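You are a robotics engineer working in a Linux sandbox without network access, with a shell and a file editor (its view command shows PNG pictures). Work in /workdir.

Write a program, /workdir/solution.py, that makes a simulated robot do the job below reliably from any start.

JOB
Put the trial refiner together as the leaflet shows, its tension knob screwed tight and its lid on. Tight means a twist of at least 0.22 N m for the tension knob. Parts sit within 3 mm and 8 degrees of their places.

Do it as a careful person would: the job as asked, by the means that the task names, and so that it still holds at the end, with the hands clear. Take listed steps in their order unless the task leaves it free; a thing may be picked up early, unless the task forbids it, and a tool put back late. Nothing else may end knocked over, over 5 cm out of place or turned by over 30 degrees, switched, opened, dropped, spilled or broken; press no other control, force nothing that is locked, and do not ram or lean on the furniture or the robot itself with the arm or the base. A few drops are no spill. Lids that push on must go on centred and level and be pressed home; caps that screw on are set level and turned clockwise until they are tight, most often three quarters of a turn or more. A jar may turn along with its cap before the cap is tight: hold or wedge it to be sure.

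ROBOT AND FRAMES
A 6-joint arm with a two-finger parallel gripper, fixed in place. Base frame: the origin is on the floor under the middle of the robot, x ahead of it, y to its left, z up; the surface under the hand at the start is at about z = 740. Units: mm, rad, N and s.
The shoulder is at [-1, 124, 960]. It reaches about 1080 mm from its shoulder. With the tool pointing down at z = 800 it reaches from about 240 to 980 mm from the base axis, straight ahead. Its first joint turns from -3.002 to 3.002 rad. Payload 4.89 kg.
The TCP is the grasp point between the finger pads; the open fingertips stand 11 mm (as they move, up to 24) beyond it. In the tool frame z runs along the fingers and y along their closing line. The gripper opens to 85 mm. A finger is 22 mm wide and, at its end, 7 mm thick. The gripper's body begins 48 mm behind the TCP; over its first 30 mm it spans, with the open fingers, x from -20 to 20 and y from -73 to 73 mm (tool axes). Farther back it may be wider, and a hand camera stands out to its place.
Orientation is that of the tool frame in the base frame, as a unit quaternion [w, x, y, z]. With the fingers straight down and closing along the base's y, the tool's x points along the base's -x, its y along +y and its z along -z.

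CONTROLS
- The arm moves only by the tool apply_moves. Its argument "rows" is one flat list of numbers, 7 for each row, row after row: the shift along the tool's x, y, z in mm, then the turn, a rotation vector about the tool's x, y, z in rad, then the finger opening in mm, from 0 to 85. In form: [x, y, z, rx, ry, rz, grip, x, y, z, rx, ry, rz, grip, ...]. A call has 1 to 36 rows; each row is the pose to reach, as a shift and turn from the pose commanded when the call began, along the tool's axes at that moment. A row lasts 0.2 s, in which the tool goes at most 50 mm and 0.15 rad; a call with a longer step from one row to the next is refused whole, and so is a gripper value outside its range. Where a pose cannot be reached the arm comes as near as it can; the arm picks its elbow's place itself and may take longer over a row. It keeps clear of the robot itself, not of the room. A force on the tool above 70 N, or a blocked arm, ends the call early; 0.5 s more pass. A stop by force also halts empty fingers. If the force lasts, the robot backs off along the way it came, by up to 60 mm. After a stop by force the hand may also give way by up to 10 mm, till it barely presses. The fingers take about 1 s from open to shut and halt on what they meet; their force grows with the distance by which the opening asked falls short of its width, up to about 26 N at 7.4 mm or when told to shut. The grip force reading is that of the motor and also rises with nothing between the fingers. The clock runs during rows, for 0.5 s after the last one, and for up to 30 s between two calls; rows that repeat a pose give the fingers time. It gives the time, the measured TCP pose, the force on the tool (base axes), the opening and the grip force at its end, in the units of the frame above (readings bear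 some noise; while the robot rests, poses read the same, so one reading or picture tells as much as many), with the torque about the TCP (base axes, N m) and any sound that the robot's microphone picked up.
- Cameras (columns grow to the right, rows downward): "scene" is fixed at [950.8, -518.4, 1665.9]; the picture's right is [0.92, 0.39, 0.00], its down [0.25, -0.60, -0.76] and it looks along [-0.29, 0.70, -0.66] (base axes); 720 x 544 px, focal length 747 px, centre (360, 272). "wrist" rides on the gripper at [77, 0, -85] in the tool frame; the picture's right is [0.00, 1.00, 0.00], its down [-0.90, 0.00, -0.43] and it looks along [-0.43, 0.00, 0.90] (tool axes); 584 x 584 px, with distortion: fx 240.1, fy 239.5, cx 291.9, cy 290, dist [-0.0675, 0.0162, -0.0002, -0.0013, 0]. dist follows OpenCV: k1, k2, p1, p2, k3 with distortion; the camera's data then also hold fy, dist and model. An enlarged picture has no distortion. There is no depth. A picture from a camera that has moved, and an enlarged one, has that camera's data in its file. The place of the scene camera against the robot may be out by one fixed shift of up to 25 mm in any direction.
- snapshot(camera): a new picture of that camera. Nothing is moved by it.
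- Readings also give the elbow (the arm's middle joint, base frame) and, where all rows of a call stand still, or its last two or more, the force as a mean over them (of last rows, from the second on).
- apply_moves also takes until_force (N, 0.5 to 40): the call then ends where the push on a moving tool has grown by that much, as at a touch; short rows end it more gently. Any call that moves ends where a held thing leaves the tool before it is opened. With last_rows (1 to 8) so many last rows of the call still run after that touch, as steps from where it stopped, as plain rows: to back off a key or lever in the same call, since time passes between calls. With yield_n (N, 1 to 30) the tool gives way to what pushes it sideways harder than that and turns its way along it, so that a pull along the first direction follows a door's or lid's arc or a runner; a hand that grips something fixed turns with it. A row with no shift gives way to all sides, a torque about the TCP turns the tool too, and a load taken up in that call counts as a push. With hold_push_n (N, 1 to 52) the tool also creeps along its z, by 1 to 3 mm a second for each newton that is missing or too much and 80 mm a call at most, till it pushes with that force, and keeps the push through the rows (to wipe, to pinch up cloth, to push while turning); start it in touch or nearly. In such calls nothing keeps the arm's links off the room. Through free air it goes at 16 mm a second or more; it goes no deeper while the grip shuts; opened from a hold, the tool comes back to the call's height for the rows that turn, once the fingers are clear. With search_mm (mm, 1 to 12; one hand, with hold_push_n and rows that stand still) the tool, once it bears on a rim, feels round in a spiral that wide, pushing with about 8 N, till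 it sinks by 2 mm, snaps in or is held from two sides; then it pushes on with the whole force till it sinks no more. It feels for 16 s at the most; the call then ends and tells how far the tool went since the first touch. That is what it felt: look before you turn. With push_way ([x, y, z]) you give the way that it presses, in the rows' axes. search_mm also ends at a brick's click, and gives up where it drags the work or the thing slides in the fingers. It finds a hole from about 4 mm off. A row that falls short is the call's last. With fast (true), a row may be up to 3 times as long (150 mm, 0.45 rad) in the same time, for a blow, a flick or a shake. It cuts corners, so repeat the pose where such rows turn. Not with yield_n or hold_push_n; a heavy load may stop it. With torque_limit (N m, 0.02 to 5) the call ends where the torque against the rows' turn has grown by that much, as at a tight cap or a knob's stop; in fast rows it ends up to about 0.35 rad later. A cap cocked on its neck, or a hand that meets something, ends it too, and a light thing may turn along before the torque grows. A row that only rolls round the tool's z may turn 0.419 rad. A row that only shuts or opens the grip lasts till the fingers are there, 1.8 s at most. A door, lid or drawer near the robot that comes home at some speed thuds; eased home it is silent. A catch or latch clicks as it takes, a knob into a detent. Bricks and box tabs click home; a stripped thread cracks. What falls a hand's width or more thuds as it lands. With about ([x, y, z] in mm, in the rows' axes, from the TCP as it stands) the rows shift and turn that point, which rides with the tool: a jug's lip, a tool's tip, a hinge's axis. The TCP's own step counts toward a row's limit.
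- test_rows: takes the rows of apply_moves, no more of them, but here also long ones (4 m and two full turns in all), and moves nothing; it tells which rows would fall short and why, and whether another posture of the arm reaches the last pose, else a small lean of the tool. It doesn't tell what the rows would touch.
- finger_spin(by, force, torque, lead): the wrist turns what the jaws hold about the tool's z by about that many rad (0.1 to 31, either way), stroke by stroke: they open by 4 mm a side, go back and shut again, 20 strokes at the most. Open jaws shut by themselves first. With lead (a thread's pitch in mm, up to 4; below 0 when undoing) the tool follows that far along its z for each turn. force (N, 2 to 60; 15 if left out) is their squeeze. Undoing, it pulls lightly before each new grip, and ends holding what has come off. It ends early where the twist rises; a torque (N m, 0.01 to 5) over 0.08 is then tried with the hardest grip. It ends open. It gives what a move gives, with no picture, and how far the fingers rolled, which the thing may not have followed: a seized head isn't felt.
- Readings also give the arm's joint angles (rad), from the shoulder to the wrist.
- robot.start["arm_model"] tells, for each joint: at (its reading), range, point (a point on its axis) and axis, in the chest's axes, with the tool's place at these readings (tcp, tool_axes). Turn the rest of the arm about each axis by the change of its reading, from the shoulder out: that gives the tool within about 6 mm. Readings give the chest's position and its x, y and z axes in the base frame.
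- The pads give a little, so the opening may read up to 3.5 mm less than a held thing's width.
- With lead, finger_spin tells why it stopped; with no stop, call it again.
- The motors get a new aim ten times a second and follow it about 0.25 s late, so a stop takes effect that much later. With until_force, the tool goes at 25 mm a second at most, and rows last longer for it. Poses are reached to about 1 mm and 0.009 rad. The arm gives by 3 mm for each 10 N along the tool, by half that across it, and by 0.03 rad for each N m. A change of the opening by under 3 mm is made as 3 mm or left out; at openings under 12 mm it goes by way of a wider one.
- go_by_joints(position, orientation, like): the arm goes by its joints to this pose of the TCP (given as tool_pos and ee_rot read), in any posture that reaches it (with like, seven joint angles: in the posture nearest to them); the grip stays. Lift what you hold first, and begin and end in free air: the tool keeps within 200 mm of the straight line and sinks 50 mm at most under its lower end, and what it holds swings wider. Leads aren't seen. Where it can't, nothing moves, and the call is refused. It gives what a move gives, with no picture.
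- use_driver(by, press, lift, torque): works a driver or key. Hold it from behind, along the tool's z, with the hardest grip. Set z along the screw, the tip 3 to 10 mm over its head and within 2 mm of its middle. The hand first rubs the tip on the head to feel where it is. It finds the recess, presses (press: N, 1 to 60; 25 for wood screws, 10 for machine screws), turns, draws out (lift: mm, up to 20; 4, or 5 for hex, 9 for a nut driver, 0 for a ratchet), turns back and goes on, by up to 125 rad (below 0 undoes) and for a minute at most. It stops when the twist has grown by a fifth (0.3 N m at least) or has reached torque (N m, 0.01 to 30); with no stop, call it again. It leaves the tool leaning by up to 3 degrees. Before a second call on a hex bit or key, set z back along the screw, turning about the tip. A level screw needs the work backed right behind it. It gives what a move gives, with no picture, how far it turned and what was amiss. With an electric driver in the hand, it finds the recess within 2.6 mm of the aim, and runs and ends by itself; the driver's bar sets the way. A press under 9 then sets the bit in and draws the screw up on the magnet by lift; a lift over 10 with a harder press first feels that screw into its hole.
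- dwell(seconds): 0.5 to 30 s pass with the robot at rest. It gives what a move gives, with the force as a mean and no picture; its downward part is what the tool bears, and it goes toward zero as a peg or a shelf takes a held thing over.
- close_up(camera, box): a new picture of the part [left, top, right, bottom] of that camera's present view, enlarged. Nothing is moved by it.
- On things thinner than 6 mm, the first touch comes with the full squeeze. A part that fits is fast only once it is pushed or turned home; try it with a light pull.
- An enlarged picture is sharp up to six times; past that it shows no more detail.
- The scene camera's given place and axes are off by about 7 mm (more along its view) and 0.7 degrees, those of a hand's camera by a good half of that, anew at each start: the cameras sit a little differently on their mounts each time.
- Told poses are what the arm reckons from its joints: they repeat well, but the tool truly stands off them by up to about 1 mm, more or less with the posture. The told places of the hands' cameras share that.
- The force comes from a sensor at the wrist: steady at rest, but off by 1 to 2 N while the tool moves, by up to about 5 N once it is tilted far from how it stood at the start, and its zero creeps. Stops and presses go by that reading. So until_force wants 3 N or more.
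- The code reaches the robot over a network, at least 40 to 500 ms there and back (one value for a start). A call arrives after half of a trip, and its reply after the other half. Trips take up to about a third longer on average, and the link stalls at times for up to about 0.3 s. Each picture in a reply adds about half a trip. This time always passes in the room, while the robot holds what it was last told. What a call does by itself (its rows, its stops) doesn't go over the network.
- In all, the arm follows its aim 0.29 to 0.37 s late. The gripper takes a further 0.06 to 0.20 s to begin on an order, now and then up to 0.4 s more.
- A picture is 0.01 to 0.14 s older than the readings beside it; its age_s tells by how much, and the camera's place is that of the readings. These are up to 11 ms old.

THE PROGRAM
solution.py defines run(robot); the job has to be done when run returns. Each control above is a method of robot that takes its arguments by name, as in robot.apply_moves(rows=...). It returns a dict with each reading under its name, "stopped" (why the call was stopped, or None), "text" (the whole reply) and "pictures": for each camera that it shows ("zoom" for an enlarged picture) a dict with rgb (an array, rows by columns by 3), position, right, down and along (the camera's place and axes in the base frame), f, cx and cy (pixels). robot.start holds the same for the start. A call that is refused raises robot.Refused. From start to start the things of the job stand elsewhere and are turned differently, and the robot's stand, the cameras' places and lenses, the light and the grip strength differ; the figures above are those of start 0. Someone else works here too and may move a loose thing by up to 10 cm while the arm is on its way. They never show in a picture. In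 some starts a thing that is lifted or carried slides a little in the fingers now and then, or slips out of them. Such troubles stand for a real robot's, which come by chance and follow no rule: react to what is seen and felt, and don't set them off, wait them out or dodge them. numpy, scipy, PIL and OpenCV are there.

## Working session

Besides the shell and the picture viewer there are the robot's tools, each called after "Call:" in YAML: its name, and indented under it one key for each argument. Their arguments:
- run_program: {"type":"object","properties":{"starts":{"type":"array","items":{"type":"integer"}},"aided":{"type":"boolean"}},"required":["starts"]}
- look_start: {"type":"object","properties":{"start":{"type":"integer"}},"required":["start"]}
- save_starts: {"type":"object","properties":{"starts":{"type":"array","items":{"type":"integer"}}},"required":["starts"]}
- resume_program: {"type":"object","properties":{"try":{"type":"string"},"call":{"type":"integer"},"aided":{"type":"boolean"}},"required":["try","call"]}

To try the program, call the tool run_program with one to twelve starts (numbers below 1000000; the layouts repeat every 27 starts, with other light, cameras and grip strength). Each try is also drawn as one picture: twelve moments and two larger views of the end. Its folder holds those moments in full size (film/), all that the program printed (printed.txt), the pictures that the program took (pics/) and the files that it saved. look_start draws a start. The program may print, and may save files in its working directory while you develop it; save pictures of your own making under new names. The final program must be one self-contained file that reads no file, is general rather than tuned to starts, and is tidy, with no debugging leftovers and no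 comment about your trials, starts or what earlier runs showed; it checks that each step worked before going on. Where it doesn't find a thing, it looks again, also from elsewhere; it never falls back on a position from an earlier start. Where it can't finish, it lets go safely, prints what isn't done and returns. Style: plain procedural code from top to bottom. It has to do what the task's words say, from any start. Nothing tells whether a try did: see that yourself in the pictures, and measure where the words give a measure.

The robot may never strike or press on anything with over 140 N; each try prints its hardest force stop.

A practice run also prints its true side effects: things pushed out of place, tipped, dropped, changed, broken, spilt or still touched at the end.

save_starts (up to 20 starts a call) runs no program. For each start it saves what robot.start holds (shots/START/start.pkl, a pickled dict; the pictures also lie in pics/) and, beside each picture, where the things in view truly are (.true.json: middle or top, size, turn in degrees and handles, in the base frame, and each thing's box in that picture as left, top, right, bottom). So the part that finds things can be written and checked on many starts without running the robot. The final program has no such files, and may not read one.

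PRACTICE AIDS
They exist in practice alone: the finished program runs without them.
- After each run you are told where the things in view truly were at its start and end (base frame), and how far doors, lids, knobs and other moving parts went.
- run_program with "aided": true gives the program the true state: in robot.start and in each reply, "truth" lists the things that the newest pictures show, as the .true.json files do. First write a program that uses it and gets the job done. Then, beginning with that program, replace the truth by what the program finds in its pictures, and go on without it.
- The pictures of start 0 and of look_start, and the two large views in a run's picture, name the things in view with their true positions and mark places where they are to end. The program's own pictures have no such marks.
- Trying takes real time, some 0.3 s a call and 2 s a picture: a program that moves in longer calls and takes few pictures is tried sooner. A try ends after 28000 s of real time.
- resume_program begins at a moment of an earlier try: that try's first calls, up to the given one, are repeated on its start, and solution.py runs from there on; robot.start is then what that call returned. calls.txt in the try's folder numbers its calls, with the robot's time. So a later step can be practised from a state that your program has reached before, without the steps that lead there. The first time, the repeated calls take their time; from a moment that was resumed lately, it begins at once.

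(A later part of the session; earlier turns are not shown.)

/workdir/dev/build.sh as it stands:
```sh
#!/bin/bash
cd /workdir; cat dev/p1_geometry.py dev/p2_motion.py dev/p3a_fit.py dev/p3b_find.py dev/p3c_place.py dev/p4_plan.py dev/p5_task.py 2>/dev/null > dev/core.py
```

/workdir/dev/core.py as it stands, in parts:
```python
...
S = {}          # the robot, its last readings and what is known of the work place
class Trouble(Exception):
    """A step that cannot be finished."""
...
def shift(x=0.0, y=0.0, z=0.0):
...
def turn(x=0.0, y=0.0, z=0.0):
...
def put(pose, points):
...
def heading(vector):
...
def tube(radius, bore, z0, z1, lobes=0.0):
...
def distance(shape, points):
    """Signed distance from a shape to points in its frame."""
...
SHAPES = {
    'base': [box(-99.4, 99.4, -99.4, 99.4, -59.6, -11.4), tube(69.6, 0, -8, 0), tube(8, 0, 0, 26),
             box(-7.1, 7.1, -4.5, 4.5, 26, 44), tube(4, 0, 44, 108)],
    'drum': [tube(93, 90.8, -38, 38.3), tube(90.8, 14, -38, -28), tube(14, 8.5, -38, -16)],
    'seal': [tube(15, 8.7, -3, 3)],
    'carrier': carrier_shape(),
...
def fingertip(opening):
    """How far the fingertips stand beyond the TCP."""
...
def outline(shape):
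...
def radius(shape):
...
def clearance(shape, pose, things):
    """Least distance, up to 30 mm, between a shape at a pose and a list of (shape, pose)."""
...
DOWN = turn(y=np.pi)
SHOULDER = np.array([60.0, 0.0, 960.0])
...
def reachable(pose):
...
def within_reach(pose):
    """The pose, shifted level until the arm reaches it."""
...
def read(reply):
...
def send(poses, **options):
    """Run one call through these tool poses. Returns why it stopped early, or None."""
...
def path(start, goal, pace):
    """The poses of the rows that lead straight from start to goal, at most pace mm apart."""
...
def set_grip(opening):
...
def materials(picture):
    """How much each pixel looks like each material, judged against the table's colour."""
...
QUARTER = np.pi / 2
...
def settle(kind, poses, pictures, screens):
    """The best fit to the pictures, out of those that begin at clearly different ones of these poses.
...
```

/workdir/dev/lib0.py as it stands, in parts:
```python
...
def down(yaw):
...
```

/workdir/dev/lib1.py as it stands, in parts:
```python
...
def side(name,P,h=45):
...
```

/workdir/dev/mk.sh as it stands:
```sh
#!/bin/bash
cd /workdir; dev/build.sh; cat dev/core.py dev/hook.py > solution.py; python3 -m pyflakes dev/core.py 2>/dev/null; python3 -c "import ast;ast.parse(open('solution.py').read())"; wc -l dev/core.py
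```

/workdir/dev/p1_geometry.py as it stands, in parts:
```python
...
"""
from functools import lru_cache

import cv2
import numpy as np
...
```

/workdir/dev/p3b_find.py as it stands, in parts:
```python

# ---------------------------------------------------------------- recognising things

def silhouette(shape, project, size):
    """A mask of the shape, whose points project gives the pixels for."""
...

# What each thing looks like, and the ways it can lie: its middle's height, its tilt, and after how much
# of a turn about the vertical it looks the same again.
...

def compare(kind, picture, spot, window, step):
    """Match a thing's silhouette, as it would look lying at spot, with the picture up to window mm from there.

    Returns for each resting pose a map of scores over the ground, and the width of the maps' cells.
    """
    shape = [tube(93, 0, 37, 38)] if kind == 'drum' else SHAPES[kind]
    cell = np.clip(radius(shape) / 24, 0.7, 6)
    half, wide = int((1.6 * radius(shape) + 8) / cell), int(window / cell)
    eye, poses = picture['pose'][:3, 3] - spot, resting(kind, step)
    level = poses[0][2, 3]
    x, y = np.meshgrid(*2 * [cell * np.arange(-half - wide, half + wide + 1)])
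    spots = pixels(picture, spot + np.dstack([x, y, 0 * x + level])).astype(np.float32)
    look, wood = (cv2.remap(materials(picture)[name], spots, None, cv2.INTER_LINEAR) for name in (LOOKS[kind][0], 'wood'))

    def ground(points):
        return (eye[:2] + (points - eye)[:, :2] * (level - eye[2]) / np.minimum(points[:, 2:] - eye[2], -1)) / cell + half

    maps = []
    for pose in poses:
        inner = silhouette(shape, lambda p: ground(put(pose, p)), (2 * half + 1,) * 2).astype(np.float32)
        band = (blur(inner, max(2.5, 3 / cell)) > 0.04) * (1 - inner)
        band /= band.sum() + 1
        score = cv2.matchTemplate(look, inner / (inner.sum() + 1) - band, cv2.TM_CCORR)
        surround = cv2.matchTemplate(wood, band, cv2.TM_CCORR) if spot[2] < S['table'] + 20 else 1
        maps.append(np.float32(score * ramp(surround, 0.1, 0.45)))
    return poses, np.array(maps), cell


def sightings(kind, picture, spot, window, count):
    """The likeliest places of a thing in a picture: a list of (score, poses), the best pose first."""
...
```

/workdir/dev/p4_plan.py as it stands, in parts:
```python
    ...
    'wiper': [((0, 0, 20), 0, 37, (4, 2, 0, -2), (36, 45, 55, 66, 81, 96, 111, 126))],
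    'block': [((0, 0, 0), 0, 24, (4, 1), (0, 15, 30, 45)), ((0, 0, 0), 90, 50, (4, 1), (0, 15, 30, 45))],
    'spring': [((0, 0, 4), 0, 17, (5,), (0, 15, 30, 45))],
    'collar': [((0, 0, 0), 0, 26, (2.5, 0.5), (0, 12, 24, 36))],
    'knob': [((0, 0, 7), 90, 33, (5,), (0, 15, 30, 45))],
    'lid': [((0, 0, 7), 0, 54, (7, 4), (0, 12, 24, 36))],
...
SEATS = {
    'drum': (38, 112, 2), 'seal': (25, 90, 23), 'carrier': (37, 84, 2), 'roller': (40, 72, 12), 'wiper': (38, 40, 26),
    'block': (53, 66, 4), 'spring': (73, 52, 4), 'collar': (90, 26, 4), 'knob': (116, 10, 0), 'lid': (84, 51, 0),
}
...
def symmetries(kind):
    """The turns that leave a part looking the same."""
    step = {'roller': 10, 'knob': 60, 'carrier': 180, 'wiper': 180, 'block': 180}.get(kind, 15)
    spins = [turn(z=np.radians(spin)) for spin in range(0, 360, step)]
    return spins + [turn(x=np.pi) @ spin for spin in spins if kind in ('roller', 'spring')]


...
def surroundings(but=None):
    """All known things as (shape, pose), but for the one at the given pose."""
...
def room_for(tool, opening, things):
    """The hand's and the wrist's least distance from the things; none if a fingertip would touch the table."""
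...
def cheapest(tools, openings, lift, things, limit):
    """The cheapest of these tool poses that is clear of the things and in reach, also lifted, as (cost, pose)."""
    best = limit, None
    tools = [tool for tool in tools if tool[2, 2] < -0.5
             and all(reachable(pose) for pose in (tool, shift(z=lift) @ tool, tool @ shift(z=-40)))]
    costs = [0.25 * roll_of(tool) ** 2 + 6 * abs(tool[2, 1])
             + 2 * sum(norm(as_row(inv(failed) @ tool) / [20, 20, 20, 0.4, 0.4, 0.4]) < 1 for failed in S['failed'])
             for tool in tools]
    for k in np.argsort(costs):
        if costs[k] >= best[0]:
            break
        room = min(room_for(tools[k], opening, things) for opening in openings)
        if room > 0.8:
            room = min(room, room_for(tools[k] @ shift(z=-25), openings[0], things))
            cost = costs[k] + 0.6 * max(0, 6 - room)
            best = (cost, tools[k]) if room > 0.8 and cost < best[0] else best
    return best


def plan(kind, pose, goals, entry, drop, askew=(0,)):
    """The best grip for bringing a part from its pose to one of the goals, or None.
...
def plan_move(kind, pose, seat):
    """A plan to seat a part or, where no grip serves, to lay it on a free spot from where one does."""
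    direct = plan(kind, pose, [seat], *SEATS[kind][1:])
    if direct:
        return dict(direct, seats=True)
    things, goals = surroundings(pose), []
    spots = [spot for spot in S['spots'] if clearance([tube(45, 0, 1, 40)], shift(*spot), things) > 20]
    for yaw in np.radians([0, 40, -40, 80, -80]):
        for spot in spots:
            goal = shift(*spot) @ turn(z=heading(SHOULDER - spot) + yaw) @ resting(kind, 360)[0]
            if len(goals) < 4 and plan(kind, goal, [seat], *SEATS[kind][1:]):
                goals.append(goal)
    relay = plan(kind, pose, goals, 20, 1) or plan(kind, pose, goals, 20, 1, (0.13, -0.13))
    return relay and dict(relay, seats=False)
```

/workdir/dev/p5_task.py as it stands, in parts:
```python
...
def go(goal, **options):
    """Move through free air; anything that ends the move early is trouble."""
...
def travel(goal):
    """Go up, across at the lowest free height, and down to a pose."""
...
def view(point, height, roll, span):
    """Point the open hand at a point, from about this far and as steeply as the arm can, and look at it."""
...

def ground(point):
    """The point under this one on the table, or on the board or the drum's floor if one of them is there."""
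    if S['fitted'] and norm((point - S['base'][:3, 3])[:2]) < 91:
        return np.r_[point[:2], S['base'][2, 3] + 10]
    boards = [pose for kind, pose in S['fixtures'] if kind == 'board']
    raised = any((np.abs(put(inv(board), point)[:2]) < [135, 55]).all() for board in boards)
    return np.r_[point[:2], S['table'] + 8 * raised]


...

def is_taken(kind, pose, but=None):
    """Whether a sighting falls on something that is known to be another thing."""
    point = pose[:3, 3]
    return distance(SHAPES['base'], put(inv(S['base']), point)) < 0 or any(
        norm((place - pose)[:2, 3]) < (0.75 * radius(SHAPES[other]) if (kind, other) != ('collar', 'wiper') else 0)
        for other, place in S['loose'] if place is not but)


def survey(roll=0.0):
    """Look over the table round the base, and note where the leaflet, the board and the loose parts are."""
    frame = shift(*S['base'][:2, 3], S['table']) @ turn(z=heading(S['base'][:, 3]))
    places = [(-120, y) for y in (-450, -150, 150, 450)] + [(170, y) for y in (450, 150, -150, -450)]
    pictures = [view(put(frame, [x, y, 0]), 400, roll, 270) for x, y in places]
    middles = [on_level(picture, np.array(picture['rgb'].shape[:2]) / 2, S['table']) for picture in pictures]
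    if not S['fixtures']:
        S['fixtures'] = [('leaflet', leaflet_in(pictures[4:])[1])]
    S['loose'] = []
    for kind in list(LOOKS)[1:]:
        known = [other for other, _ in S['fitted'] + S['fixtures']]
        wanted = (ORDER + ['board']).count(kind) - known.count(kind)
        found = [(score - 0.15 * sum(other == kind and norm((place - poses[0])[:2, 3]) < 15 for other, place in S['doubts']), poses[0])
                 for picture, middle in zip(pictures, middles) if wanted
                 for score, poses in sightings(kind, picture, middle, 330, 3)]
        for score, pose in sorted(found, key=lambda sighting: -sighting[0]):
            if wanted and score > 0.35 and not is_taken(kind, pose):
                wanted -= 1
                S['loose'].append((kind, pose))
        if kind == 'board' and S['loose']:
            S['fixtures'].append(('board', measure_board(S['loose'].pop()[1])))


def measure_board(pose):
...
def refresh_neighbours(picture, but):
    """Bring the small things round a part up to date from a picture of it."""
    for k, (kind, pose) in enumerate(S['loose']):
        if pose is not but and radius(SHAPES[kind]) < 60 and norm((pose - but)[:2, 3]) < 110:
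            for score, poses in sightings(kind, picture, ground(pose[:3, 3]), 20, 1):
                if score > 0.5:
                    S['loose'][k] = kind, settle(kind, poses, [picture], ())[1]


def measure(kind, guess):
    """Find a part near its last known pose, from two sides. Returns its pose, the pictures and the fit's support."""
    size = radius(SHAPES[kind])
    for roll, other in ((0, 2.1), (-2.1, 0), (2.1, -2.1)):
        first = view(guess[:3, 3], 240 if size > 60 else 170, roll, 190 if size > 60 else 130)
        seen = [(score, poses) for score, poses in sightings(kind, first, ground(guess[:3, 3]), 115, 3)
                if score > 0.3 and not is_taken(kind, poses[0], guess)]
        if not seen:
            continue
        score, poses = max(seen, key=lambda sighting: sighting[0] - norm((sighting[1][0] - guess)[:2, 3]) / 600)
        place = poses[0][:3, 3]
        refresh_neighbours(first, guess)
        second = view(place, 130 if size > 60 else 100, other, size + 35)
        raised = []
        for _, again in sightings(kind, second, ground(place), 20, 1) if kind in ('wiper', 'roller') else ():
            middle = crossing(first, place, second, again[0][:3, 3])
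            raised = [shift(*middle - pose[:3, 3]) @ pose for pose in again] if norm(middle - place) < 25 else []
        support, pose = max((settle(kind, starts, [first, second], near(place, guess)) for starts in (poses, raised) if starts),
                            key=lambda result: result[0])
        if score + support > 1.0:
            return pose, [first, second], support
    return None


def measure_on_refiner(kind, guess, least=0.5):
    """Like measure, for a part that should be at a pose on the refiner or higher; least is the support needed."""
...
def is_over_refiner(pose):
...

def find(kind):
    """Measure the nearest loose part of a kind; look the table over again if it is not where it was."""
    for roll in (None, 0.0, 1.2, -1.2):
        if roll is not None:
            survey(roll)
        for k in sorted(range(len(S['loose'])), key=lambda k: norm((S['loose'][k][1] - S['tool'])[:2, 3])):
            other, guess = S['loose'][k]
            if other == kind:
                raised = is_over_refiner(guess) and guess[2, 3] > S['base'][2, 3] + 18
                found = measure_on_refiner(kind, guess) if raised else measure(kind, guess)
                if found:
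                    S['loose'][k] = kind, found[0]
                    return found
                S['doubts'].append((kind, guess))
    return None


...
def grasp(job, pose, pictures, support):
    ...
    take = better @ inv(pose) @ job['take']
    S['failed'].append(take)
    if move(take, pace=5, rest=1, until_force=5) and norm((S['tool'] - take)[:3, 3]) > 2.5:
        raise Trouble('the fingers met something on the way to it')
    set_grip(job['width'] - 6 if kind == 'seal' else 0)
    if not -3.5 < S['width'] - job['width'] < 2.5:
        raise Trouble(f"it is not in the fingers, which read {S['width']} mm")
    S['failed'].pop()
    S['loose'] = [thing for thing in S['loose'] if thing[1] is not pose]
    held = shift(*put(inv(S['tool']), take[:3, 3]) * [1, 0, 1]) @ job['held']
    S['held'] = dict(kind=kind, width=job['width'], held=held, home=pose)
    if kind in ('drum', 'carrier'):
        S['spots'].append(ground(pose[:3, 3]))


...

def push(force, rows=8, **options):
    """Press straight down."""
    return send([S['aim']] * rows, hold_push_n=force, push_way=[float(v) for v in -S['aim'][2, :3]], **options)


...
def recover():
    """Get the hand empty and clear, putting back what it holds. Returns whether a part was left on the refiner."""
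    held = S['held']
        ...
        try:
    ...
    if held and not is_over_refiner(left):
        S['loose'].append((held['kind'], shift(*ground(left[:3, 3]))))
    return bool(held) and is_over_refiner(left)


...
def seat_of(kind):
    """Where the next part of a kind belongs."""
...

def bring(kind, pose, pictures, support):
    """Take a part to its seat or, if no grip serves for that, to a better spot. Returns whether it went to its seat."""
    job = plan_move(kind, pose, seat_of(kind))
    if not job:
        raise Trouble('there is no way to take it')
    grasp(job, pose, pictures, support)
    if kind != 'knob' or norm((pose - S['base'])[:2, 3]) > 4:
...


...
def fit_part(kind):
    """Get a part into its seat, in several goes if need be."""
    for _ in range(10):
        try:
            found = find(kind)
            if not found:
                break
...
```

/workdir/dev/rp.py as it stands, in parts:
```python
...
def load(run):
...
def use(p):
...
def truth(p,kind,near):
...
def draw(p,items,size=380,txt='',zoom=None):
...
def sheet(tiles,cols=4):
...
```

View /tmp/m.png

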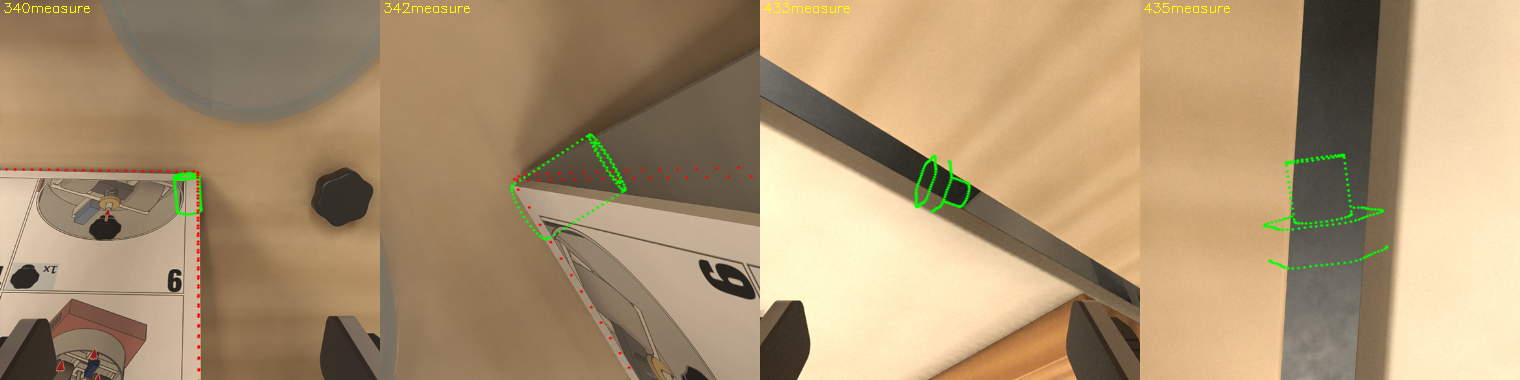

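```bash
cd /workdir; cat > /tmp/ed.py <<'E'
import re
def sub(f, a, b):
    s=open('/workdir/dev/'+f).read(); assert s.count(a)==1, (f, s.count(a), a[:60]); open('/workdir/dev/'+f,'w').write(s.replace(a,b))
def between(f, a, b, new):
    s=open('/workdir/dev/'+f).read(); i=s.index(a); j=s.index(b,i) if b else len(s); open('/workdir/dev/'+f,'w').write(s[:i]+new+s[j:])
E
cat > /tmp/e1.py <<'E'
import sys; sys.path.insert(0,'/tmp')
from ed import *
between('p3b_find.py', "# What each thing looks like", "def compare(", '''# What each thing looks like, and the ways it can lie: its middle's height, its tilts about its x and its y,
# and after how much of a turn about the vertical it looks the same again.
LOOKS = {
    'base': ('red', [(70, 0, 0, 90)]),
    'board': ('beech', [(4, 0, 0, 360)]),
    'lid': ('clear', [(14, 0, 0, 1)]),
    'drum': ('steel', [(38, 0, 0, 1)]),
    'carrier': ('grey', [(9, 0, 0, 180)]),
    'wiper': ('blue', [(6.2, 0, 81, 360)]),
    'seal': ('red', [(3, 0, 0, 1)]),
    'collar': ('brass', [(4, 0, 0, 1)]),
    'roller': ('mottled', [(30, 0, 90, 180), (26, 0, 19, 360)]),
    'block': ('dark', [(7, 0, 0, 180)]),
    'knob': ('dark', [(15, 0, 0, 60)]),
    'spring': ('mottled', [(13, 0, 0, 1)]),
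}

# Further ways in which a part may lie once it has been disturbed.
TOPPLED = {
    'block': [(12, 90, 0, 180), (25, 0, 90, 180)],
    'knob': [(16.5, 0, 90, 360), (13.7, 0, 67, 360), (15, 0, 180, 60)],
    'spring': [(9, 0, 90, 180)],
}


def resting(kind, step):
    """The poses in which a thing can lie on a level top at the origin, step degrees apart."""
    ways = LOOKS[kind][1] + (TOPPLED.get(kind, []) if kind in S['disturbed'] else [])
    return [shift(z=height) @ turn(z=np.radians(yaw)) @ turn(np.radians(x), np.radians(y))
            for height, x, y, period in ways for yaw in range(0, period, step)]


def lids_under(kind):
    """The loose lid's pose, in a list, if a part of this kind may have come to lie on it."""
    return [pose for other, pose in S['loose'] if other == 'lid' != kind and kind in S['disturbed']]


''')
sub('p3b_find.py', '''for name in (LOOKS[kind][0], 'wood'))
''', '''for name in (LOOKS[kind][0], 'wood'))
    for lid in lids_under(kind):
        wood[np.hypot(x + spot[0] - lid[0, 3], y + spot[1] - lid[1, 3]) < 94] = 1
''')
sub('p4_plan.py', "((0, 0, 0), 90, 50, (4, 1), (0, 15, 30, 45))]", "((0, 0, 0), 90, 50, (4, 1, -2), (0, 15, 30, 45))]")
sub('p4_plan.py', "'knob': [((0, 0, 7), 90, 33, (5,), (0, 15, 30, 45))]", "'knob': [((0, 0, 7), 90, 33, (5,), (0, 15, 30, 45)), ((0, 0, -9), 0, 18, (3,), (125, 135, 145))]")
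sub('p4_plan.py', "if kind in ('roller', 'spring')]", "if kind in ('roller', 'block', 'spring')]")
sub('p4_plan.py', "+ 2 * sum(norm(as_row", "+ 4 * sum(norm(as_row")
between('p4_plan.py', "    things, goals = surroundings(pose), []", None, '''    things = surroundings(pose)
    spots = [spot for spot in S['spots'] if clearance([tube(45, 0, 1, 40)], shift(*spot), things) > 20]
    places = [shift(*spot) @ turn(z=heading(SHOULDER - spot) + yaw) for yaw in np.radians([0, 40, -40, 80, -80]) for spot in spots]
    for way, lying in enumerate(resting(kind, 360)[:2]):
        goals = []
        for place in places:
            if way or len(goals) < 4 and plan(kind, place @ lying, [seat], *SEATS[kind][1:]):
                goals.append(place @ lying)
        relay = plan(kind, pose, goals, 20, 1) or plan(kind, pose, goals, 20, 1, (0.13, -0.13))
        if relay:
            return dict(relay, seats=False)
    return None


def plan_drag(kind, pose, seat):
    """A tool pose with the shut fingertips on a part's top, and a level move after which a grip serves; or None."""
    things, points = surroundings(), put(pose, outline(SHAPES[kind]))
    top = points[points[:, 2] > points[:, 2].max() - 1.5].mean(0)
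    ways = [turn(z=way) for way in np.arange(16) * np.pi / 8]
    tools = [shift(*top) @ way @ turn(y=lean) @ DOWN @ shift(-11 * np.sign(lean), 0, -fingertip(0))
             for way in ways for lean in (0, 0.25, -0.25, 0.5, -0.5)]

    def merit(move):
        end = top + move
        room = min(distance(shape, put(inv(place), end + [0, 0, 30])) for shape, place in things)
        return min(room, 90) - 0.2 * min(norm(end - spot) for spot in [SHOULDER] + S['spots'])

    def has_way(move):
        return all(clearance(SHAPES[kind], shift(*share * move + [0, 0, 2]) @ pose, things) > 0 for share in (0.25, 0.5, 0.75, 1))

    moves = sorted(filter(has_way, [length * way[:3, 0] for length in (30, 70) for way in ways]), key=merit, reverse=True)
    for move in moves[:6]:
        clear = [tool for tool in tools if all(room_for(shift(*share * move) @ tool, 0, things) > 3 for share in (1, 0.5))]
        tool = cheapest(clear, (0,), 40, things, 30)[1]
        if tool is not None and reachable(shift(*move) @ tool) and plan_move(kind, shift(*move) @ pose, seat):
            return tool, move
    return None
''')
between('p5_task.py', "def ground(point):", "\n\n# ------", '''def ground(point, kind=None):
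    """The point under this one on the table or, if it is there, the board, the drum's floor or a lid that may bear a part."""
    if S['fitted'] and norm((point - S['base'][:3, 3])[:2]) < 91:
        return np.r_[point[:2], S['base'][2, 3] + 10]
    on_board = any((np.abs(put(inv(pose), point)[:2]) < [135, 55]).all() for other, pose in S['fixtures'] if other == 'board')
    on_lid = any(norm((point - lid[:3, 3])[:2]) < 94 for lid in lids_under(kind))
    return np.r_[point[:2], S['table'] + (9.5 if on_lid else 8 * on_board)]
''')
between('p5_task.py', "def is_taken(", "def survey(", '''def is_taken(kind, pose, but=None):
    """Whether a sighting falls on something that is known to be another thing."""
    for other, place in [('base', S['base'])] + S['fixtures'] + S['loose']:
        point = put(inv(place), pose[:3, 3])
        if other == 'base':
            taken = distance(SHAPES['base'], point) < 0
        elif other == 'leaflet':
            taken = abs(point[0]) < 210 and point[1] > -163 and point[2] < 0
        elif other == 'board' or (kind, other) == ('collar', 'wiper') or place is but:
            taken = False
        else:
            taken = norm((place - pose)[:2, 3]) < (30 if other == 'lid' and lids_under(kind) else 0.75 * radius(SHAPES[other]))
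        if taken:
            return True
    return False


''')
sub('p5_task.py', '''    S['loose'] = []
    for kind in list(LOOKS)[1:]:
        known = [other for other, _ in S['fitted'] + S['fixtures']]
''', '''    S['loose'] = [(kind, pose) for kind, pose in S['loose'] if is_over_refiner(pose)]
    for kind in list(LOOKS)[1:]:
        known = [other for other, _ in S['fitted'] + S['fixtures'] + S['loose']]
''')
sub('p5_task.py', '''                S['loose'].append((kind, pose))
        if kind == 'board' and S['loose']:
            S['fixtures'].append(('board', measure_board(S['loose'].pop()[1])))
''', '''                if kind == 'board':
                    S['fixtures'].append((kind, measure_board(pose)))
                else:
                    S['loose'].append((kind, pose))
''')
sub('p5_task.py', "for score, poses in sightings(kind, picture, ground(pose[:3, 3]), 20, 1):", "for score, poses in sightings(kind, picture, ground(pose[:3, 3], kind), 20, 1):")
between('p5_task.py', "        seen = [(score, poses) for score", "        raised = []", '''        spot = ground(guess[:3, 3], kind)
        seen = [(score, poses) for score, poses in sightings(kind, first, spot, 115, 3)
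                if score > 0.3 and not is_taken(kind, poses[0], guess)]
        if not seen:
            continue
        score, poses = max(seen, key=lambda sighting: sighting[0] - norm((sighting[1][0] - guess)[:2, 3]) / 600)
        ray = (poses[0] - first['pose'])[:3, 3]
        poses = [shift(*ray * (ground(poses[0][:3, 3], kind) - spot)[2] / ray[2]) @ pose for pose in poses]
        place = poses[0][:3, 3]
        refresh_neighbours(first, guess)
        second = view(place, 130 if size > 60 else 100, other, size + 35)
''')
sub('p5_task.py', "sightings(kind, second, ground(place), 20, 1)", "sightings(kind, second, ground(place, kind), 20, 1)")
between('p5_task.py', "def find(kind):", "\n\n# ------", '''def forget(pose):
    S['loose'] = [thing for thing in S['loose'] if thing[1] is not pose]


def find(kind):
    """Measure a loose part of a kind, the one handled last first; look the table over again if it is not where it was."""
    for roll in (None, 0.0, 1.2, -1.2):
        if roll is not None:
            survey(roll)
        for guess in [pose for other, pose in S['loose'][::-1] if other == kind]:
            raised = is_over_refiner(guess) and guess[2, 3] > S['base'][2, 3] + 18
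            found = measure_on_refiner(kind, guess) if raised else measure(kind, guess)
            forget(guess)
            if found:
                S['loose'].append((kind, found[0]))
                return found
            S['doubts'].append((kind, guess))
            break
    return None
''')
sub('p5_task.py', "    S['loose'] = [thing for thing in S['loose'] if thing[1] is not pose]\n    held =", "    forget(pose)\n    held =")
sub('p5_task.py', '''def push(force, rows=8, **options):
    """Press straight down."""
    return send([S['aim']] * rows, hold''', '''def push(force, rows=8, way=np.zeros(3), **options):
    """Press straight down, standing still or going a level way."""
    poses = [shift(*way * (k + 1) / rows) @ S['aim'] for k in range(rows)]
    return send(poses, hold''')
sub('p5_task.py', "shift(*ground(left[:3, 3]))", "shift(*ground(left[:3, 3], held['kind']))")
sub('p5_task.py', '''def bring(kind, pose, pictures, support):
    """Take a part to its seat or, if no grip serves for that, to a better spot. Returns whether it went to its seat."""
    job = plan_move(kind, pose, seat_of(kind))
    if not job:
        raise Trouble('there is no way to take it')
''', '''def drag(kind, pose):
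    """Draw a part that the fingers cannot get round into the open, with their tips on its top."""
    forget(pose)
    tool, way = plan_drag(kind, pose, seat_of(kind)) or (None, np.zeros(3))
    S['loose'].append((kind, shift(*way) @ pose))
    if tool is None:
        raise Trouble('there is no way to take it')
    S['disturbed'].add(kind)
    set_grip(0)
    travel(shift(z=20) @ tool)
    if move(shift(z=-4) @ tool, pace=2.5, until_force=4):
        push(5, 24, way)
    go(within_reach(shift(z=40) @ S['aim']), pace=10)


def bring(kind, pose, pictures, support):
    """Take a part to its seat or, if no grip serves for that, to a better spot. Returns whether it went to its seat."""
    job = plan_move(kind, pose, seat_of(kind))
    if not job:
        drag(kind, pose)
        return False
''')
sub('p5_task.py', '''    for _ in range(10):
        try:
            found = find(kind)
''', '''    for attempt in range(12):
        try:
            if attempt % 3 == 2:
                survey()
            found = find(kind)
''')
E
python3 /tmp/e1.py; dev/mk.sh; grep -n "def find" -A20 dev/p5_task.py
```

```text
1399 dev/core.py
258:def find(kind):
259-    """Measure a loose part of a kind, the one handled last first; look the table over again if it is not where it was."""
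260-    for roll in (None, 0.0, 1.2, -1.2):
261-        if roll is not None:
262-            survey(roll)
263-        for guess in [pose for other, pose in S['loose'][::-1] if other == kind]:
264-            raised = is_over_refiner(guess) and guess[2, 3] > S['base'][2, 3] + 18
265-            found = measure_on_refiner(kind, guess) if raised else measure(kind, guess)
266-            forget(guess)
267-            if found:
268-                S['loose'].append((kind, found[0]))
269-                return found
270-            S['doubts'].append((kind, guess))
271-            break
272-    return None
273-
274-
275-# ---------------------------------------------------------------- handling a part
276-
277-def grasp(job, pose, pictures, support):
278-    """Take hold of a part as planned, after a last look whether it is still there.
```

```bash
cd /workdir; cat > /tmp/e2.py <<'E'
import sys; sys.path.insert(0,'/tmp')
from ed import *
between('p5_task.py', "        for guess in [pose for other, pose in S['loose'][::-1]", "    return None\n\n\n# ------", '''        for guess in [pose for other, pose in S['loose'] if other == kind][-1:]:
            raised = is_over_refiner(guess) and guess[2, 3] > S['base'][2, 3] + 18
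            found = measure_on_refiner(kind, guess) if raised else measure(kind, guess)
            forget(guess)
            if found:
                S['loose'].append((kind, found[0]))
                return found
            S['doubts'].append((kind, guess))
''')
between('p5_task.py', "    tool, way = plan_drag(", "    S['disturbed'].add(kind)\n    set_grip(0)", '''    job = plan_drag(kind, pose, seat_of(kind))
    if not job:
        S['loose'].insert(0, (kind, pose))
        raise Trouble('there is no way to take it')
    tool, way = job
    S['loose'].append((kind, shift(*way) @ pose))
''')
sub('p5_task.py', "point[1] > -163 and point[2] < 0", "point[1] > -163 and -200 < point[2] < 0")
E
python3 /tmp/e2.py; dev/mk.sh; cat > dev/t24.py <<'E'
from rp import *
def last(run,n):
    p=[p for p in load(run) if p['n']<=n][-1]; return use(p)
def show(j): return j and 'seats=%d cost %.1f lean %.0f w %d goal z %s putlean %.0f'%(j['seats'],j['cost'],np.degrees(np.arccos(-j['take'][2,2])),j['width'],j['goal'][:3,2],np.degrees(np.arccos(-(j['goal']@inv(j['held']))[2,2])))
def chain(kind,pose):
    for _ in range(4):
        t=time.time(); j=plan_move(kind,pose,seat_of(kind)); print('   ',kind,show(j),'%.0fs'%(time.time()-t))
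        if not j:
            t=time.time(); d=plan_drag(kind,pose,seat_of(kind)); print('    drag',d and (d[0][:3,2],d[1]),'%.0fs'%(time.time()-t))
            if not d: return
            pose=shift(*d[1])@pose; continue
        if j['seats']: return
        pose=j['goal']
for run,n,kind,pose in [('032_start170',415,'knob',shift(876,-296,755)@turn(z=1)@turn(y=np.pi)),('032_start171',408,'knob',None),('032_start174',469,'knob',shift(640,686,755)@turn(y=np.pi)),
    ('032_start169',294,'block',shift(680,-328,752)@turn(z=np.radians(-91))@turn(x=QUARTER)),('032_start169',294,'block',shift(680,-328,752)@turn(z=0)@turn(x=QUARTER)),('032_start169',294,'block',shift(680,-328,765)@turn(y=QUARTER)),
    ('032_start164',332,'block',shift(226,-538,752)@turn(x=QUARTER)),('032_start167',356,'wiper',None),('032_start167',241,'wiper',1)]:
    q=last(run,n); S['failed']=[]; S['disturbed'].add(kind); print(run,kind)
    if pose is None:
        t=truth(q,kind,np.array([567,442,746])); print(t['centre'],t['yaw'],t['tilt'])
        pose=shift(*t['centre'])@turn(z=np.radians(t['yaw']))@turn(y=np.radians(t['tilt']))
    S['loose']=[x for x in S['loose'] if x[0]!=kind]
    if type(pose)==int:
        ps=[shift(*t['centre'])@turn(z=np.radians(t['yaw']))@turn(y=np.radians(t['tilt'])) for t in q['truth'] if 'wiper' in t['name']]
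        pose=ps[0]; S['loose'].append(('wiper',ps[1]))
    chain(kind,pose)
E
cd dev; timeout 560 python3 t24.py
```

```text
1400 dev/core.py
032_start170 knob
    knob seats=0 cost 1.1 lean 55 w 18 goal z [-0.99  0.1   0.  ] putlean 35 2s
    knob seats=0 cost 1.0 lean 35 w 18 goal z [-0.99  0.1   0.  ] putlean 35 1s
    knob seats=0 cost 1.0 lean 35 w 18 goal z [-0.99  0.1   0.  ] putlean 35 1s
    knob seats=0 cost 1.0 lean 35 w 18 goal z [-0.99  0.1   0.  ] putlean 35 1s
032_start171 knob
[520.0, 180.0, 755.0] 61.0 180
    knob seats=0 cost 1.6 lean 55 w 18 goal z [-0.91 -0.42  0.  ] putlean 35 2s
    knob seats=0 cost 1.0 lean 35 w 18 goal z [-0.91 -0.42  0.  ] putlean 35 1s
    knob seats=0 cost 1.0 lean 35 w 18 goal z [-0.91 -0.42  0.  ] putlean 35 1s
    knob seats=0 cost 1.0 lean 35 w 18 goal z [-0.91 -0.42  0.  ] putlean 35 1s
032_start174 knob
    knob seats=0 cost 4.0 lean 36 w 18 goal z [-0.45 -0.89  0.  ] putlean 55 6s
    knob seats=0 cost 7.5 lean 48 w 33 goal z [-0. -0.  1.] putlean 45 1s
    knob seats=1 cost 0.0 lean 0 w 33 goal z [0. 0. 1.] putlean 0 0s
032_start169 block
    block seats=0 cost 6.7 lean 60 w 50 goal z [-0. -0.  1.] putlean 30 2s
    block seats=1 cost 0.4 lean 0 w 24 goal z [0. 0. 1.] putlean 0 0s
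032_start169 block
    block seats=0 cost 5.1 lean 60 w 50 goal z [-0. -0.  1.] putlean 30 1s
    block seats=1 cost 0.4 lean 0 w 24 goal z [0. 0. 1.] putlean 0 0s
032_start169 block
    block seats=1 cost 5.2 lean 45 w 24 goal z [-0. -0.  1.] putlean 45 0s
032_start164 block
    block seats=0 cost 4.6 lean 60 w 50 goal z [ 0. -0.  1.] putlean 30 1s
    block seats=1 cost 0.6 lean nan w 24 goal z [0. 0. 1.] putlean 0 0s
032_start167 wiper
[567.0, 442.0, 746.0] -152.0 81
    wiper None 11s
    drag (array([-0.48,  0.  , -0.88]), array([ 26.79, -64.67,   0.  ])) 2s
    wiper seats=1 cost 4.9 lean 45 w 37 goal z [-0. -0.  1.] putlean 36 1s
032_start167 wiper
    wiper None 12s
    drag (array([-0.25,  0.  , -0.97]), array([-26.79,  64.67,   0.  ])) 2s
    wiper seats=1 cost 4.9 lean 45 w 37 goal z [-0. -0.  1.] putlean 36 1s/workdir/dev/t24.py:4: RuntimeWarning: invalid value encountered in arccos
  def show(j): return j and 'seats=%d cost %.1f lean %.0f w %d goal z %s putlean %.0f'%(j['seats'],j['cost'],np.degrees(np.arccos(-j['take'][2,2])),j['width'],j['goal'][:3,2],np.degrees(np.arccos(-(j['goal']@inv(j['held']))[2,2])))
```

```bash
cd /workdir; cat > /tmp/e2.py <<'E'
import sys; sys.path.insert(0,'/tmp')
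from ed import *
sub('p4_plan.py', "'knob': [((0, 0, 7), 90, 33, (5,), (0, 15, 30, 45)), ((0, 0, -9), 0, 18, (3,), (125, 135, 145))]", """'knob': [((0, 0, 7), 90, 33, (5,), (0, 15, 30, 45)), ((0, 0, 7), 0, 36, (5,), (35, 45, 55)),
             ((0, 0, -9), 0, 18, (3,), (125, 135, 145))]""")
sub('p4_plan.py', "(4, 1, -2), (0, 15, 30, 45))]", "(4, 1, -2), (0, 15, 33, 45))]")
E
python3 /tmp/e2.py; dev/mk.sh; cd dev; timeout 560 python3 t24.py 2>&1 | head -22
cat > t25.py <<'E'
from rp import *
# offline measure on the saved pictures of toppled parts
import core
for run,ns,kind in (('032_start163',(316,318),'spring'),('032_start163',(318,321),'spring'),('032_start169',(287,289),'block'),('032_start169',(291,294),'block'),('032_start164',None,'block')):
    P=load(run)
    if ns is None: ns=[p['n'] for p in P if 348<p['n']<358][:2]
    pics=[use(p) for p in P if p['n'] in ns]; S['disturbed'].add(kind)
    guess=[x for k,x in S['loose'] if k==kind][-1]
    it=iter(pics*3); core.view=lambda *a: next(it)
    t=truth(pics[0],kind,np.zeros(3))
    print([round(s,2) for s,_ in sightings(kind,pics[0],ground(guess[:3,3],kind),115,3)])
    r=measure(kind,guess); print(run,ns,t['centre'],t['tilt'],r and (r[0][:3,3],r[0][:3,2],r[2]))
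E
python3 t25.py
```

```text
1401 dev/core.py
/workdir/dev/t24.py:4: RuntimeWarning: invalid value encountered in arccos
  def show(j): return j and 'seats=%d cost %.1f lean %.0f w %d goal z %s putlean %.0f'%(j['seats'],j['cost'],np.degrees(np.arccos(-j['take'][2,2])),j['width'],j['goal'][:3,2],np.degrees(np.arccos(-(j['goal']@inv(j['held']))[2,2])))
032_start170 knob
    knob seats=0 cost 2.1 lean 55 w 18 goal z [-0.99  0.1   0.  ] putlean 35 2s
    knob seats=0 cost 2.0 lean 35 w 18 goal z [-0.99  0.1   0.  ] putlean 35 1s
    knob seats=0 cost 2.0 lean 35 w 18 goal z [-0.99  0.1   0.  ] putlean 35 1s
    knob seats=0 cost 2.0 lean 35 w 18 goal z [-0.99  0.1   0.  ] putlean 35 1s
032_start171 knob
[520.0, 180.0, 755.0] 61.0 180
    knob seats=0 cost 2.6 lean 55 w 18 goal z [-0.91 -0.42  0.  ] putlean 35 2s
    knob seats=0 cost 2.7 lean 35 w 36 goal z [-0. -0.  1.] putlean 55 0s
    knob seats=1 cost 0.1 lean 0 w 33 goal z [0. 0. 1.] putlean 0 0s
032_start174 knob
    knob seats=0 cost 5.0 lean 36 w 18 goal z [-0.45 -0.89  0.  ] putlean 55 6s
    knob seats=0 cost 2.1 lean 45 w 36 goal z [-0.  0.  1.] putlean 45 0s
    knob seats=1 cost 0.0 lean 0 w 33 goal z [ 0. -0.  1.] putlean 0 0s
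032_start169 block
    block seats=0 cost 7.0 lean 57 w 50 goal z [-0. -0.  1.] putlean 33 2s
    block seats=1 cost 0.4 lean 0 w 24 goal z [0. 0. 1.] putlean 0 0s
032_start169 block
    block seats=0 cost 5.4 lean 57 w 50 goal z [-0. -0.  1.] putlean 33 2s
    block seats=1 cost 0.4 lean 0 w 24 goal z [0. 0. 1.] putlean 0 0s
[0.68, 0.63, 0.52]
032_start163 (316, 318) [585.0, -326.0, 762.0] 0 (array([ 592.83, -324.82,  757.92]), array([ 0.99,  0.11, -0.  ]), np.float32(0.36310467))
[0.65, 0.53, 0.4]
032_start163 (318, 321) [585.0, -326.0, 762.0] 0 None
[0.85, 0.56, 0.53]
032_start169 (287, 289) [680.0, -328.0, 752.0] 90 (array([ 679.31, -327.21,  751.31]), array([ 1.  , -0.02, -0.  ]), np.float32(1.030952))
[0.49, 0.3]
032_start169 (291, 294) [680.0, -328.0, 752.0] 90 (array([ 679.14, -327.12,  753.13]), array([ 1.  , -0.03,  0.01]), np.float32(0.9120629))
[0.59, 0.45, 0.32]
032_start164 [350, 352] [226.0, -538.0, 752.0] 90 (array([ 225.96, -539.82,  754.17]), array([ 0.38,  0.92, -0.02]), np.float32(0.7689061))
```

```bash
cd /workdir; cat > /tmp/e2.py <<'E'
import sys; sys.path.insert(0,'/tmp')
from ed import *
between('p4_plan.py', "    for way, lying in enumerate(resting", "\n\ndef plan_drag", '''    usual, *others = resting(kind, 360)
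    goals = list(islice((place @ usual for place in places if plan(kind, place @ usual, [seat], *SEATS[kind][1:])), 4))
    relay = plan(kind, pose, goals, 20, 1) or plan(kind, pose, goals, 20, 1, (0.13, -0.13))
    if others and not relay:
        halfway = islice((place @ others[0] for place in places if plan(kind, place @ others[0], goals, 20, 1)), 4)
        relay = plan(kind, pose, list(halfway), 20, 1)
    return relay and dict(relay, seats=False)
''')
sub('p4_plan.py', 'to lay it on a free spot from where one does."""', 'to lay it on a free spot from where one does.\n\n    A part that is upside down is first laid on its side.\n    """')
sub('p1_geometry.py', "from functools import lru_cache\n", "from functools import lru_cache\nfrom itertools import islice\n")
E
python3 /tmp/e2.py; dev/mk.sh; cd dev; timeout 560 python3 t24.py 2>&1 | grep -v -i warn | head -16
cat > t26.py <<'E'
from rp import *
P=load('032_start163'); pics=[use(p) for p in P if p['n'] in (316,318,321)]; kind='spring'; S['disturbed'].add(kind)
tp=shift(585.5,-325.5,762); T=[]
for p in pics:
    spot=ground(tp[:3,3],kind)
    poses,maps,cell=compare(kind,p,spot,8,30); print([round(float(m.max()),2) for m in maps])
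    print([(round(s,2),q[0][:3,3],len(q)) for s,q in sightings(kind,p,spot,115,3)])
    print(settle(kind,[tp],[p],())[0])
    T.append(draw(p,[(SHAPES[kind],tp)],zoom=(tp[:3,3],130)))
    m=materials(p)['mottled']; T.append(draw(dict(p,rgb=np.dstack([m*255]*3).astype(np.uint8)),[(SHAPES[kind],tp)],zoom=(tp[:3,3],130)))
print(settle(kind,[tp],pics[:2],()))
sheet(T,4)
E
python3 t26.py
```

```text
1403 dev/core.py
  def show(j): return j and 'seats=%d cost %.1f lean %.0f w %d goal z %s putlean %.0f'%(j['seats'],j['cost'],np.degrees(np.arccos(-j['take'][2,2])),j['width'],j['goal'][:3,2],np.degrees(np.arccos(-(j['goal']@inv(j['held']))[2,2])))
032_start170 knob
    knob seats=0 cost 2.1 lean 55 w 18 goal z [-0.7   0.72  0.  ] putlean 35 4s
    knob seats=0 cost 2.7 lean 35 w 36 goal z [-0. -0.  1.] putlean 55 0s
    knob seats=1 cost 0.1 lean 0 w 33 goal z [0. 0. 1.] putlean 0 0s
032_start171 knob
[520.0, 180.0, 755.0] 61.0 180
    knob seats=0 cost 2.6 lean 55 w 18 goal z [-0.91 -0.42  0.  ] putlean 35 2s
    knob seats=0 cost 2.7 lean 35 w 36 goal z [-0. -0.  1.] putlean 55 0s
    knob seats=1 cost 0.1 lean 0 w 33 goal z [0. 0. 1.] putlean 0 0s
032_start174 knob
    knob None 5s
    drag (array([ 0.,  0., -1.]), array([ 27.72, -11.48,   0.  ])) 9s
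    knob seats=0 cost 6.2 lean 35 w 18 goal z [-0.45 -0.89  0.  ] putlean 55 5s
    knob seats=0 cost 2.1 lean 45 w 36 goal z [-0.  0.  1.] putlean 45 0s
    knob seats=1 cost 0.0 lean 0 w 33 goal z [ 0. -0.  1.] putlean 0 0s
[0.57, 0.64, 0.58, 0.59, 0.57, 0.61, 0.68]
[(0.68, array([ 586.9 , -327.6 ,  757.92]), 14)]
0.6370782
[0.56, 0.53, 0.51, 0.64, 0.58, 0.57, 0.54]
[(0.65, array([ 586.9 , -323.4 ,  757.92]), 8), (0.55, array([ 589.  , -318.5 ,  757.92]), 15), (0.4, array([ 587.6 , -328.3 ,  757.92]), 28)]
0.6350831
[0.55, 0.6, 0.58, 0.56, 0.58, 0.54, 0.56]
[(0.61, array([ 584.1 , -326.9 ,  757.92]), 29)]
0.59970933
(np.float32(0.5673653), array([[   1.  ,   -0.  ,   -0.  ,  586.64],
       [   0.  ,    1.  ,   -0.  , -325.46],
       [   0.  ,    0.  ,    1.  ,  762.  ],
       [   0.  ,    0.  ,    0.  ,    1.  ]]))
```

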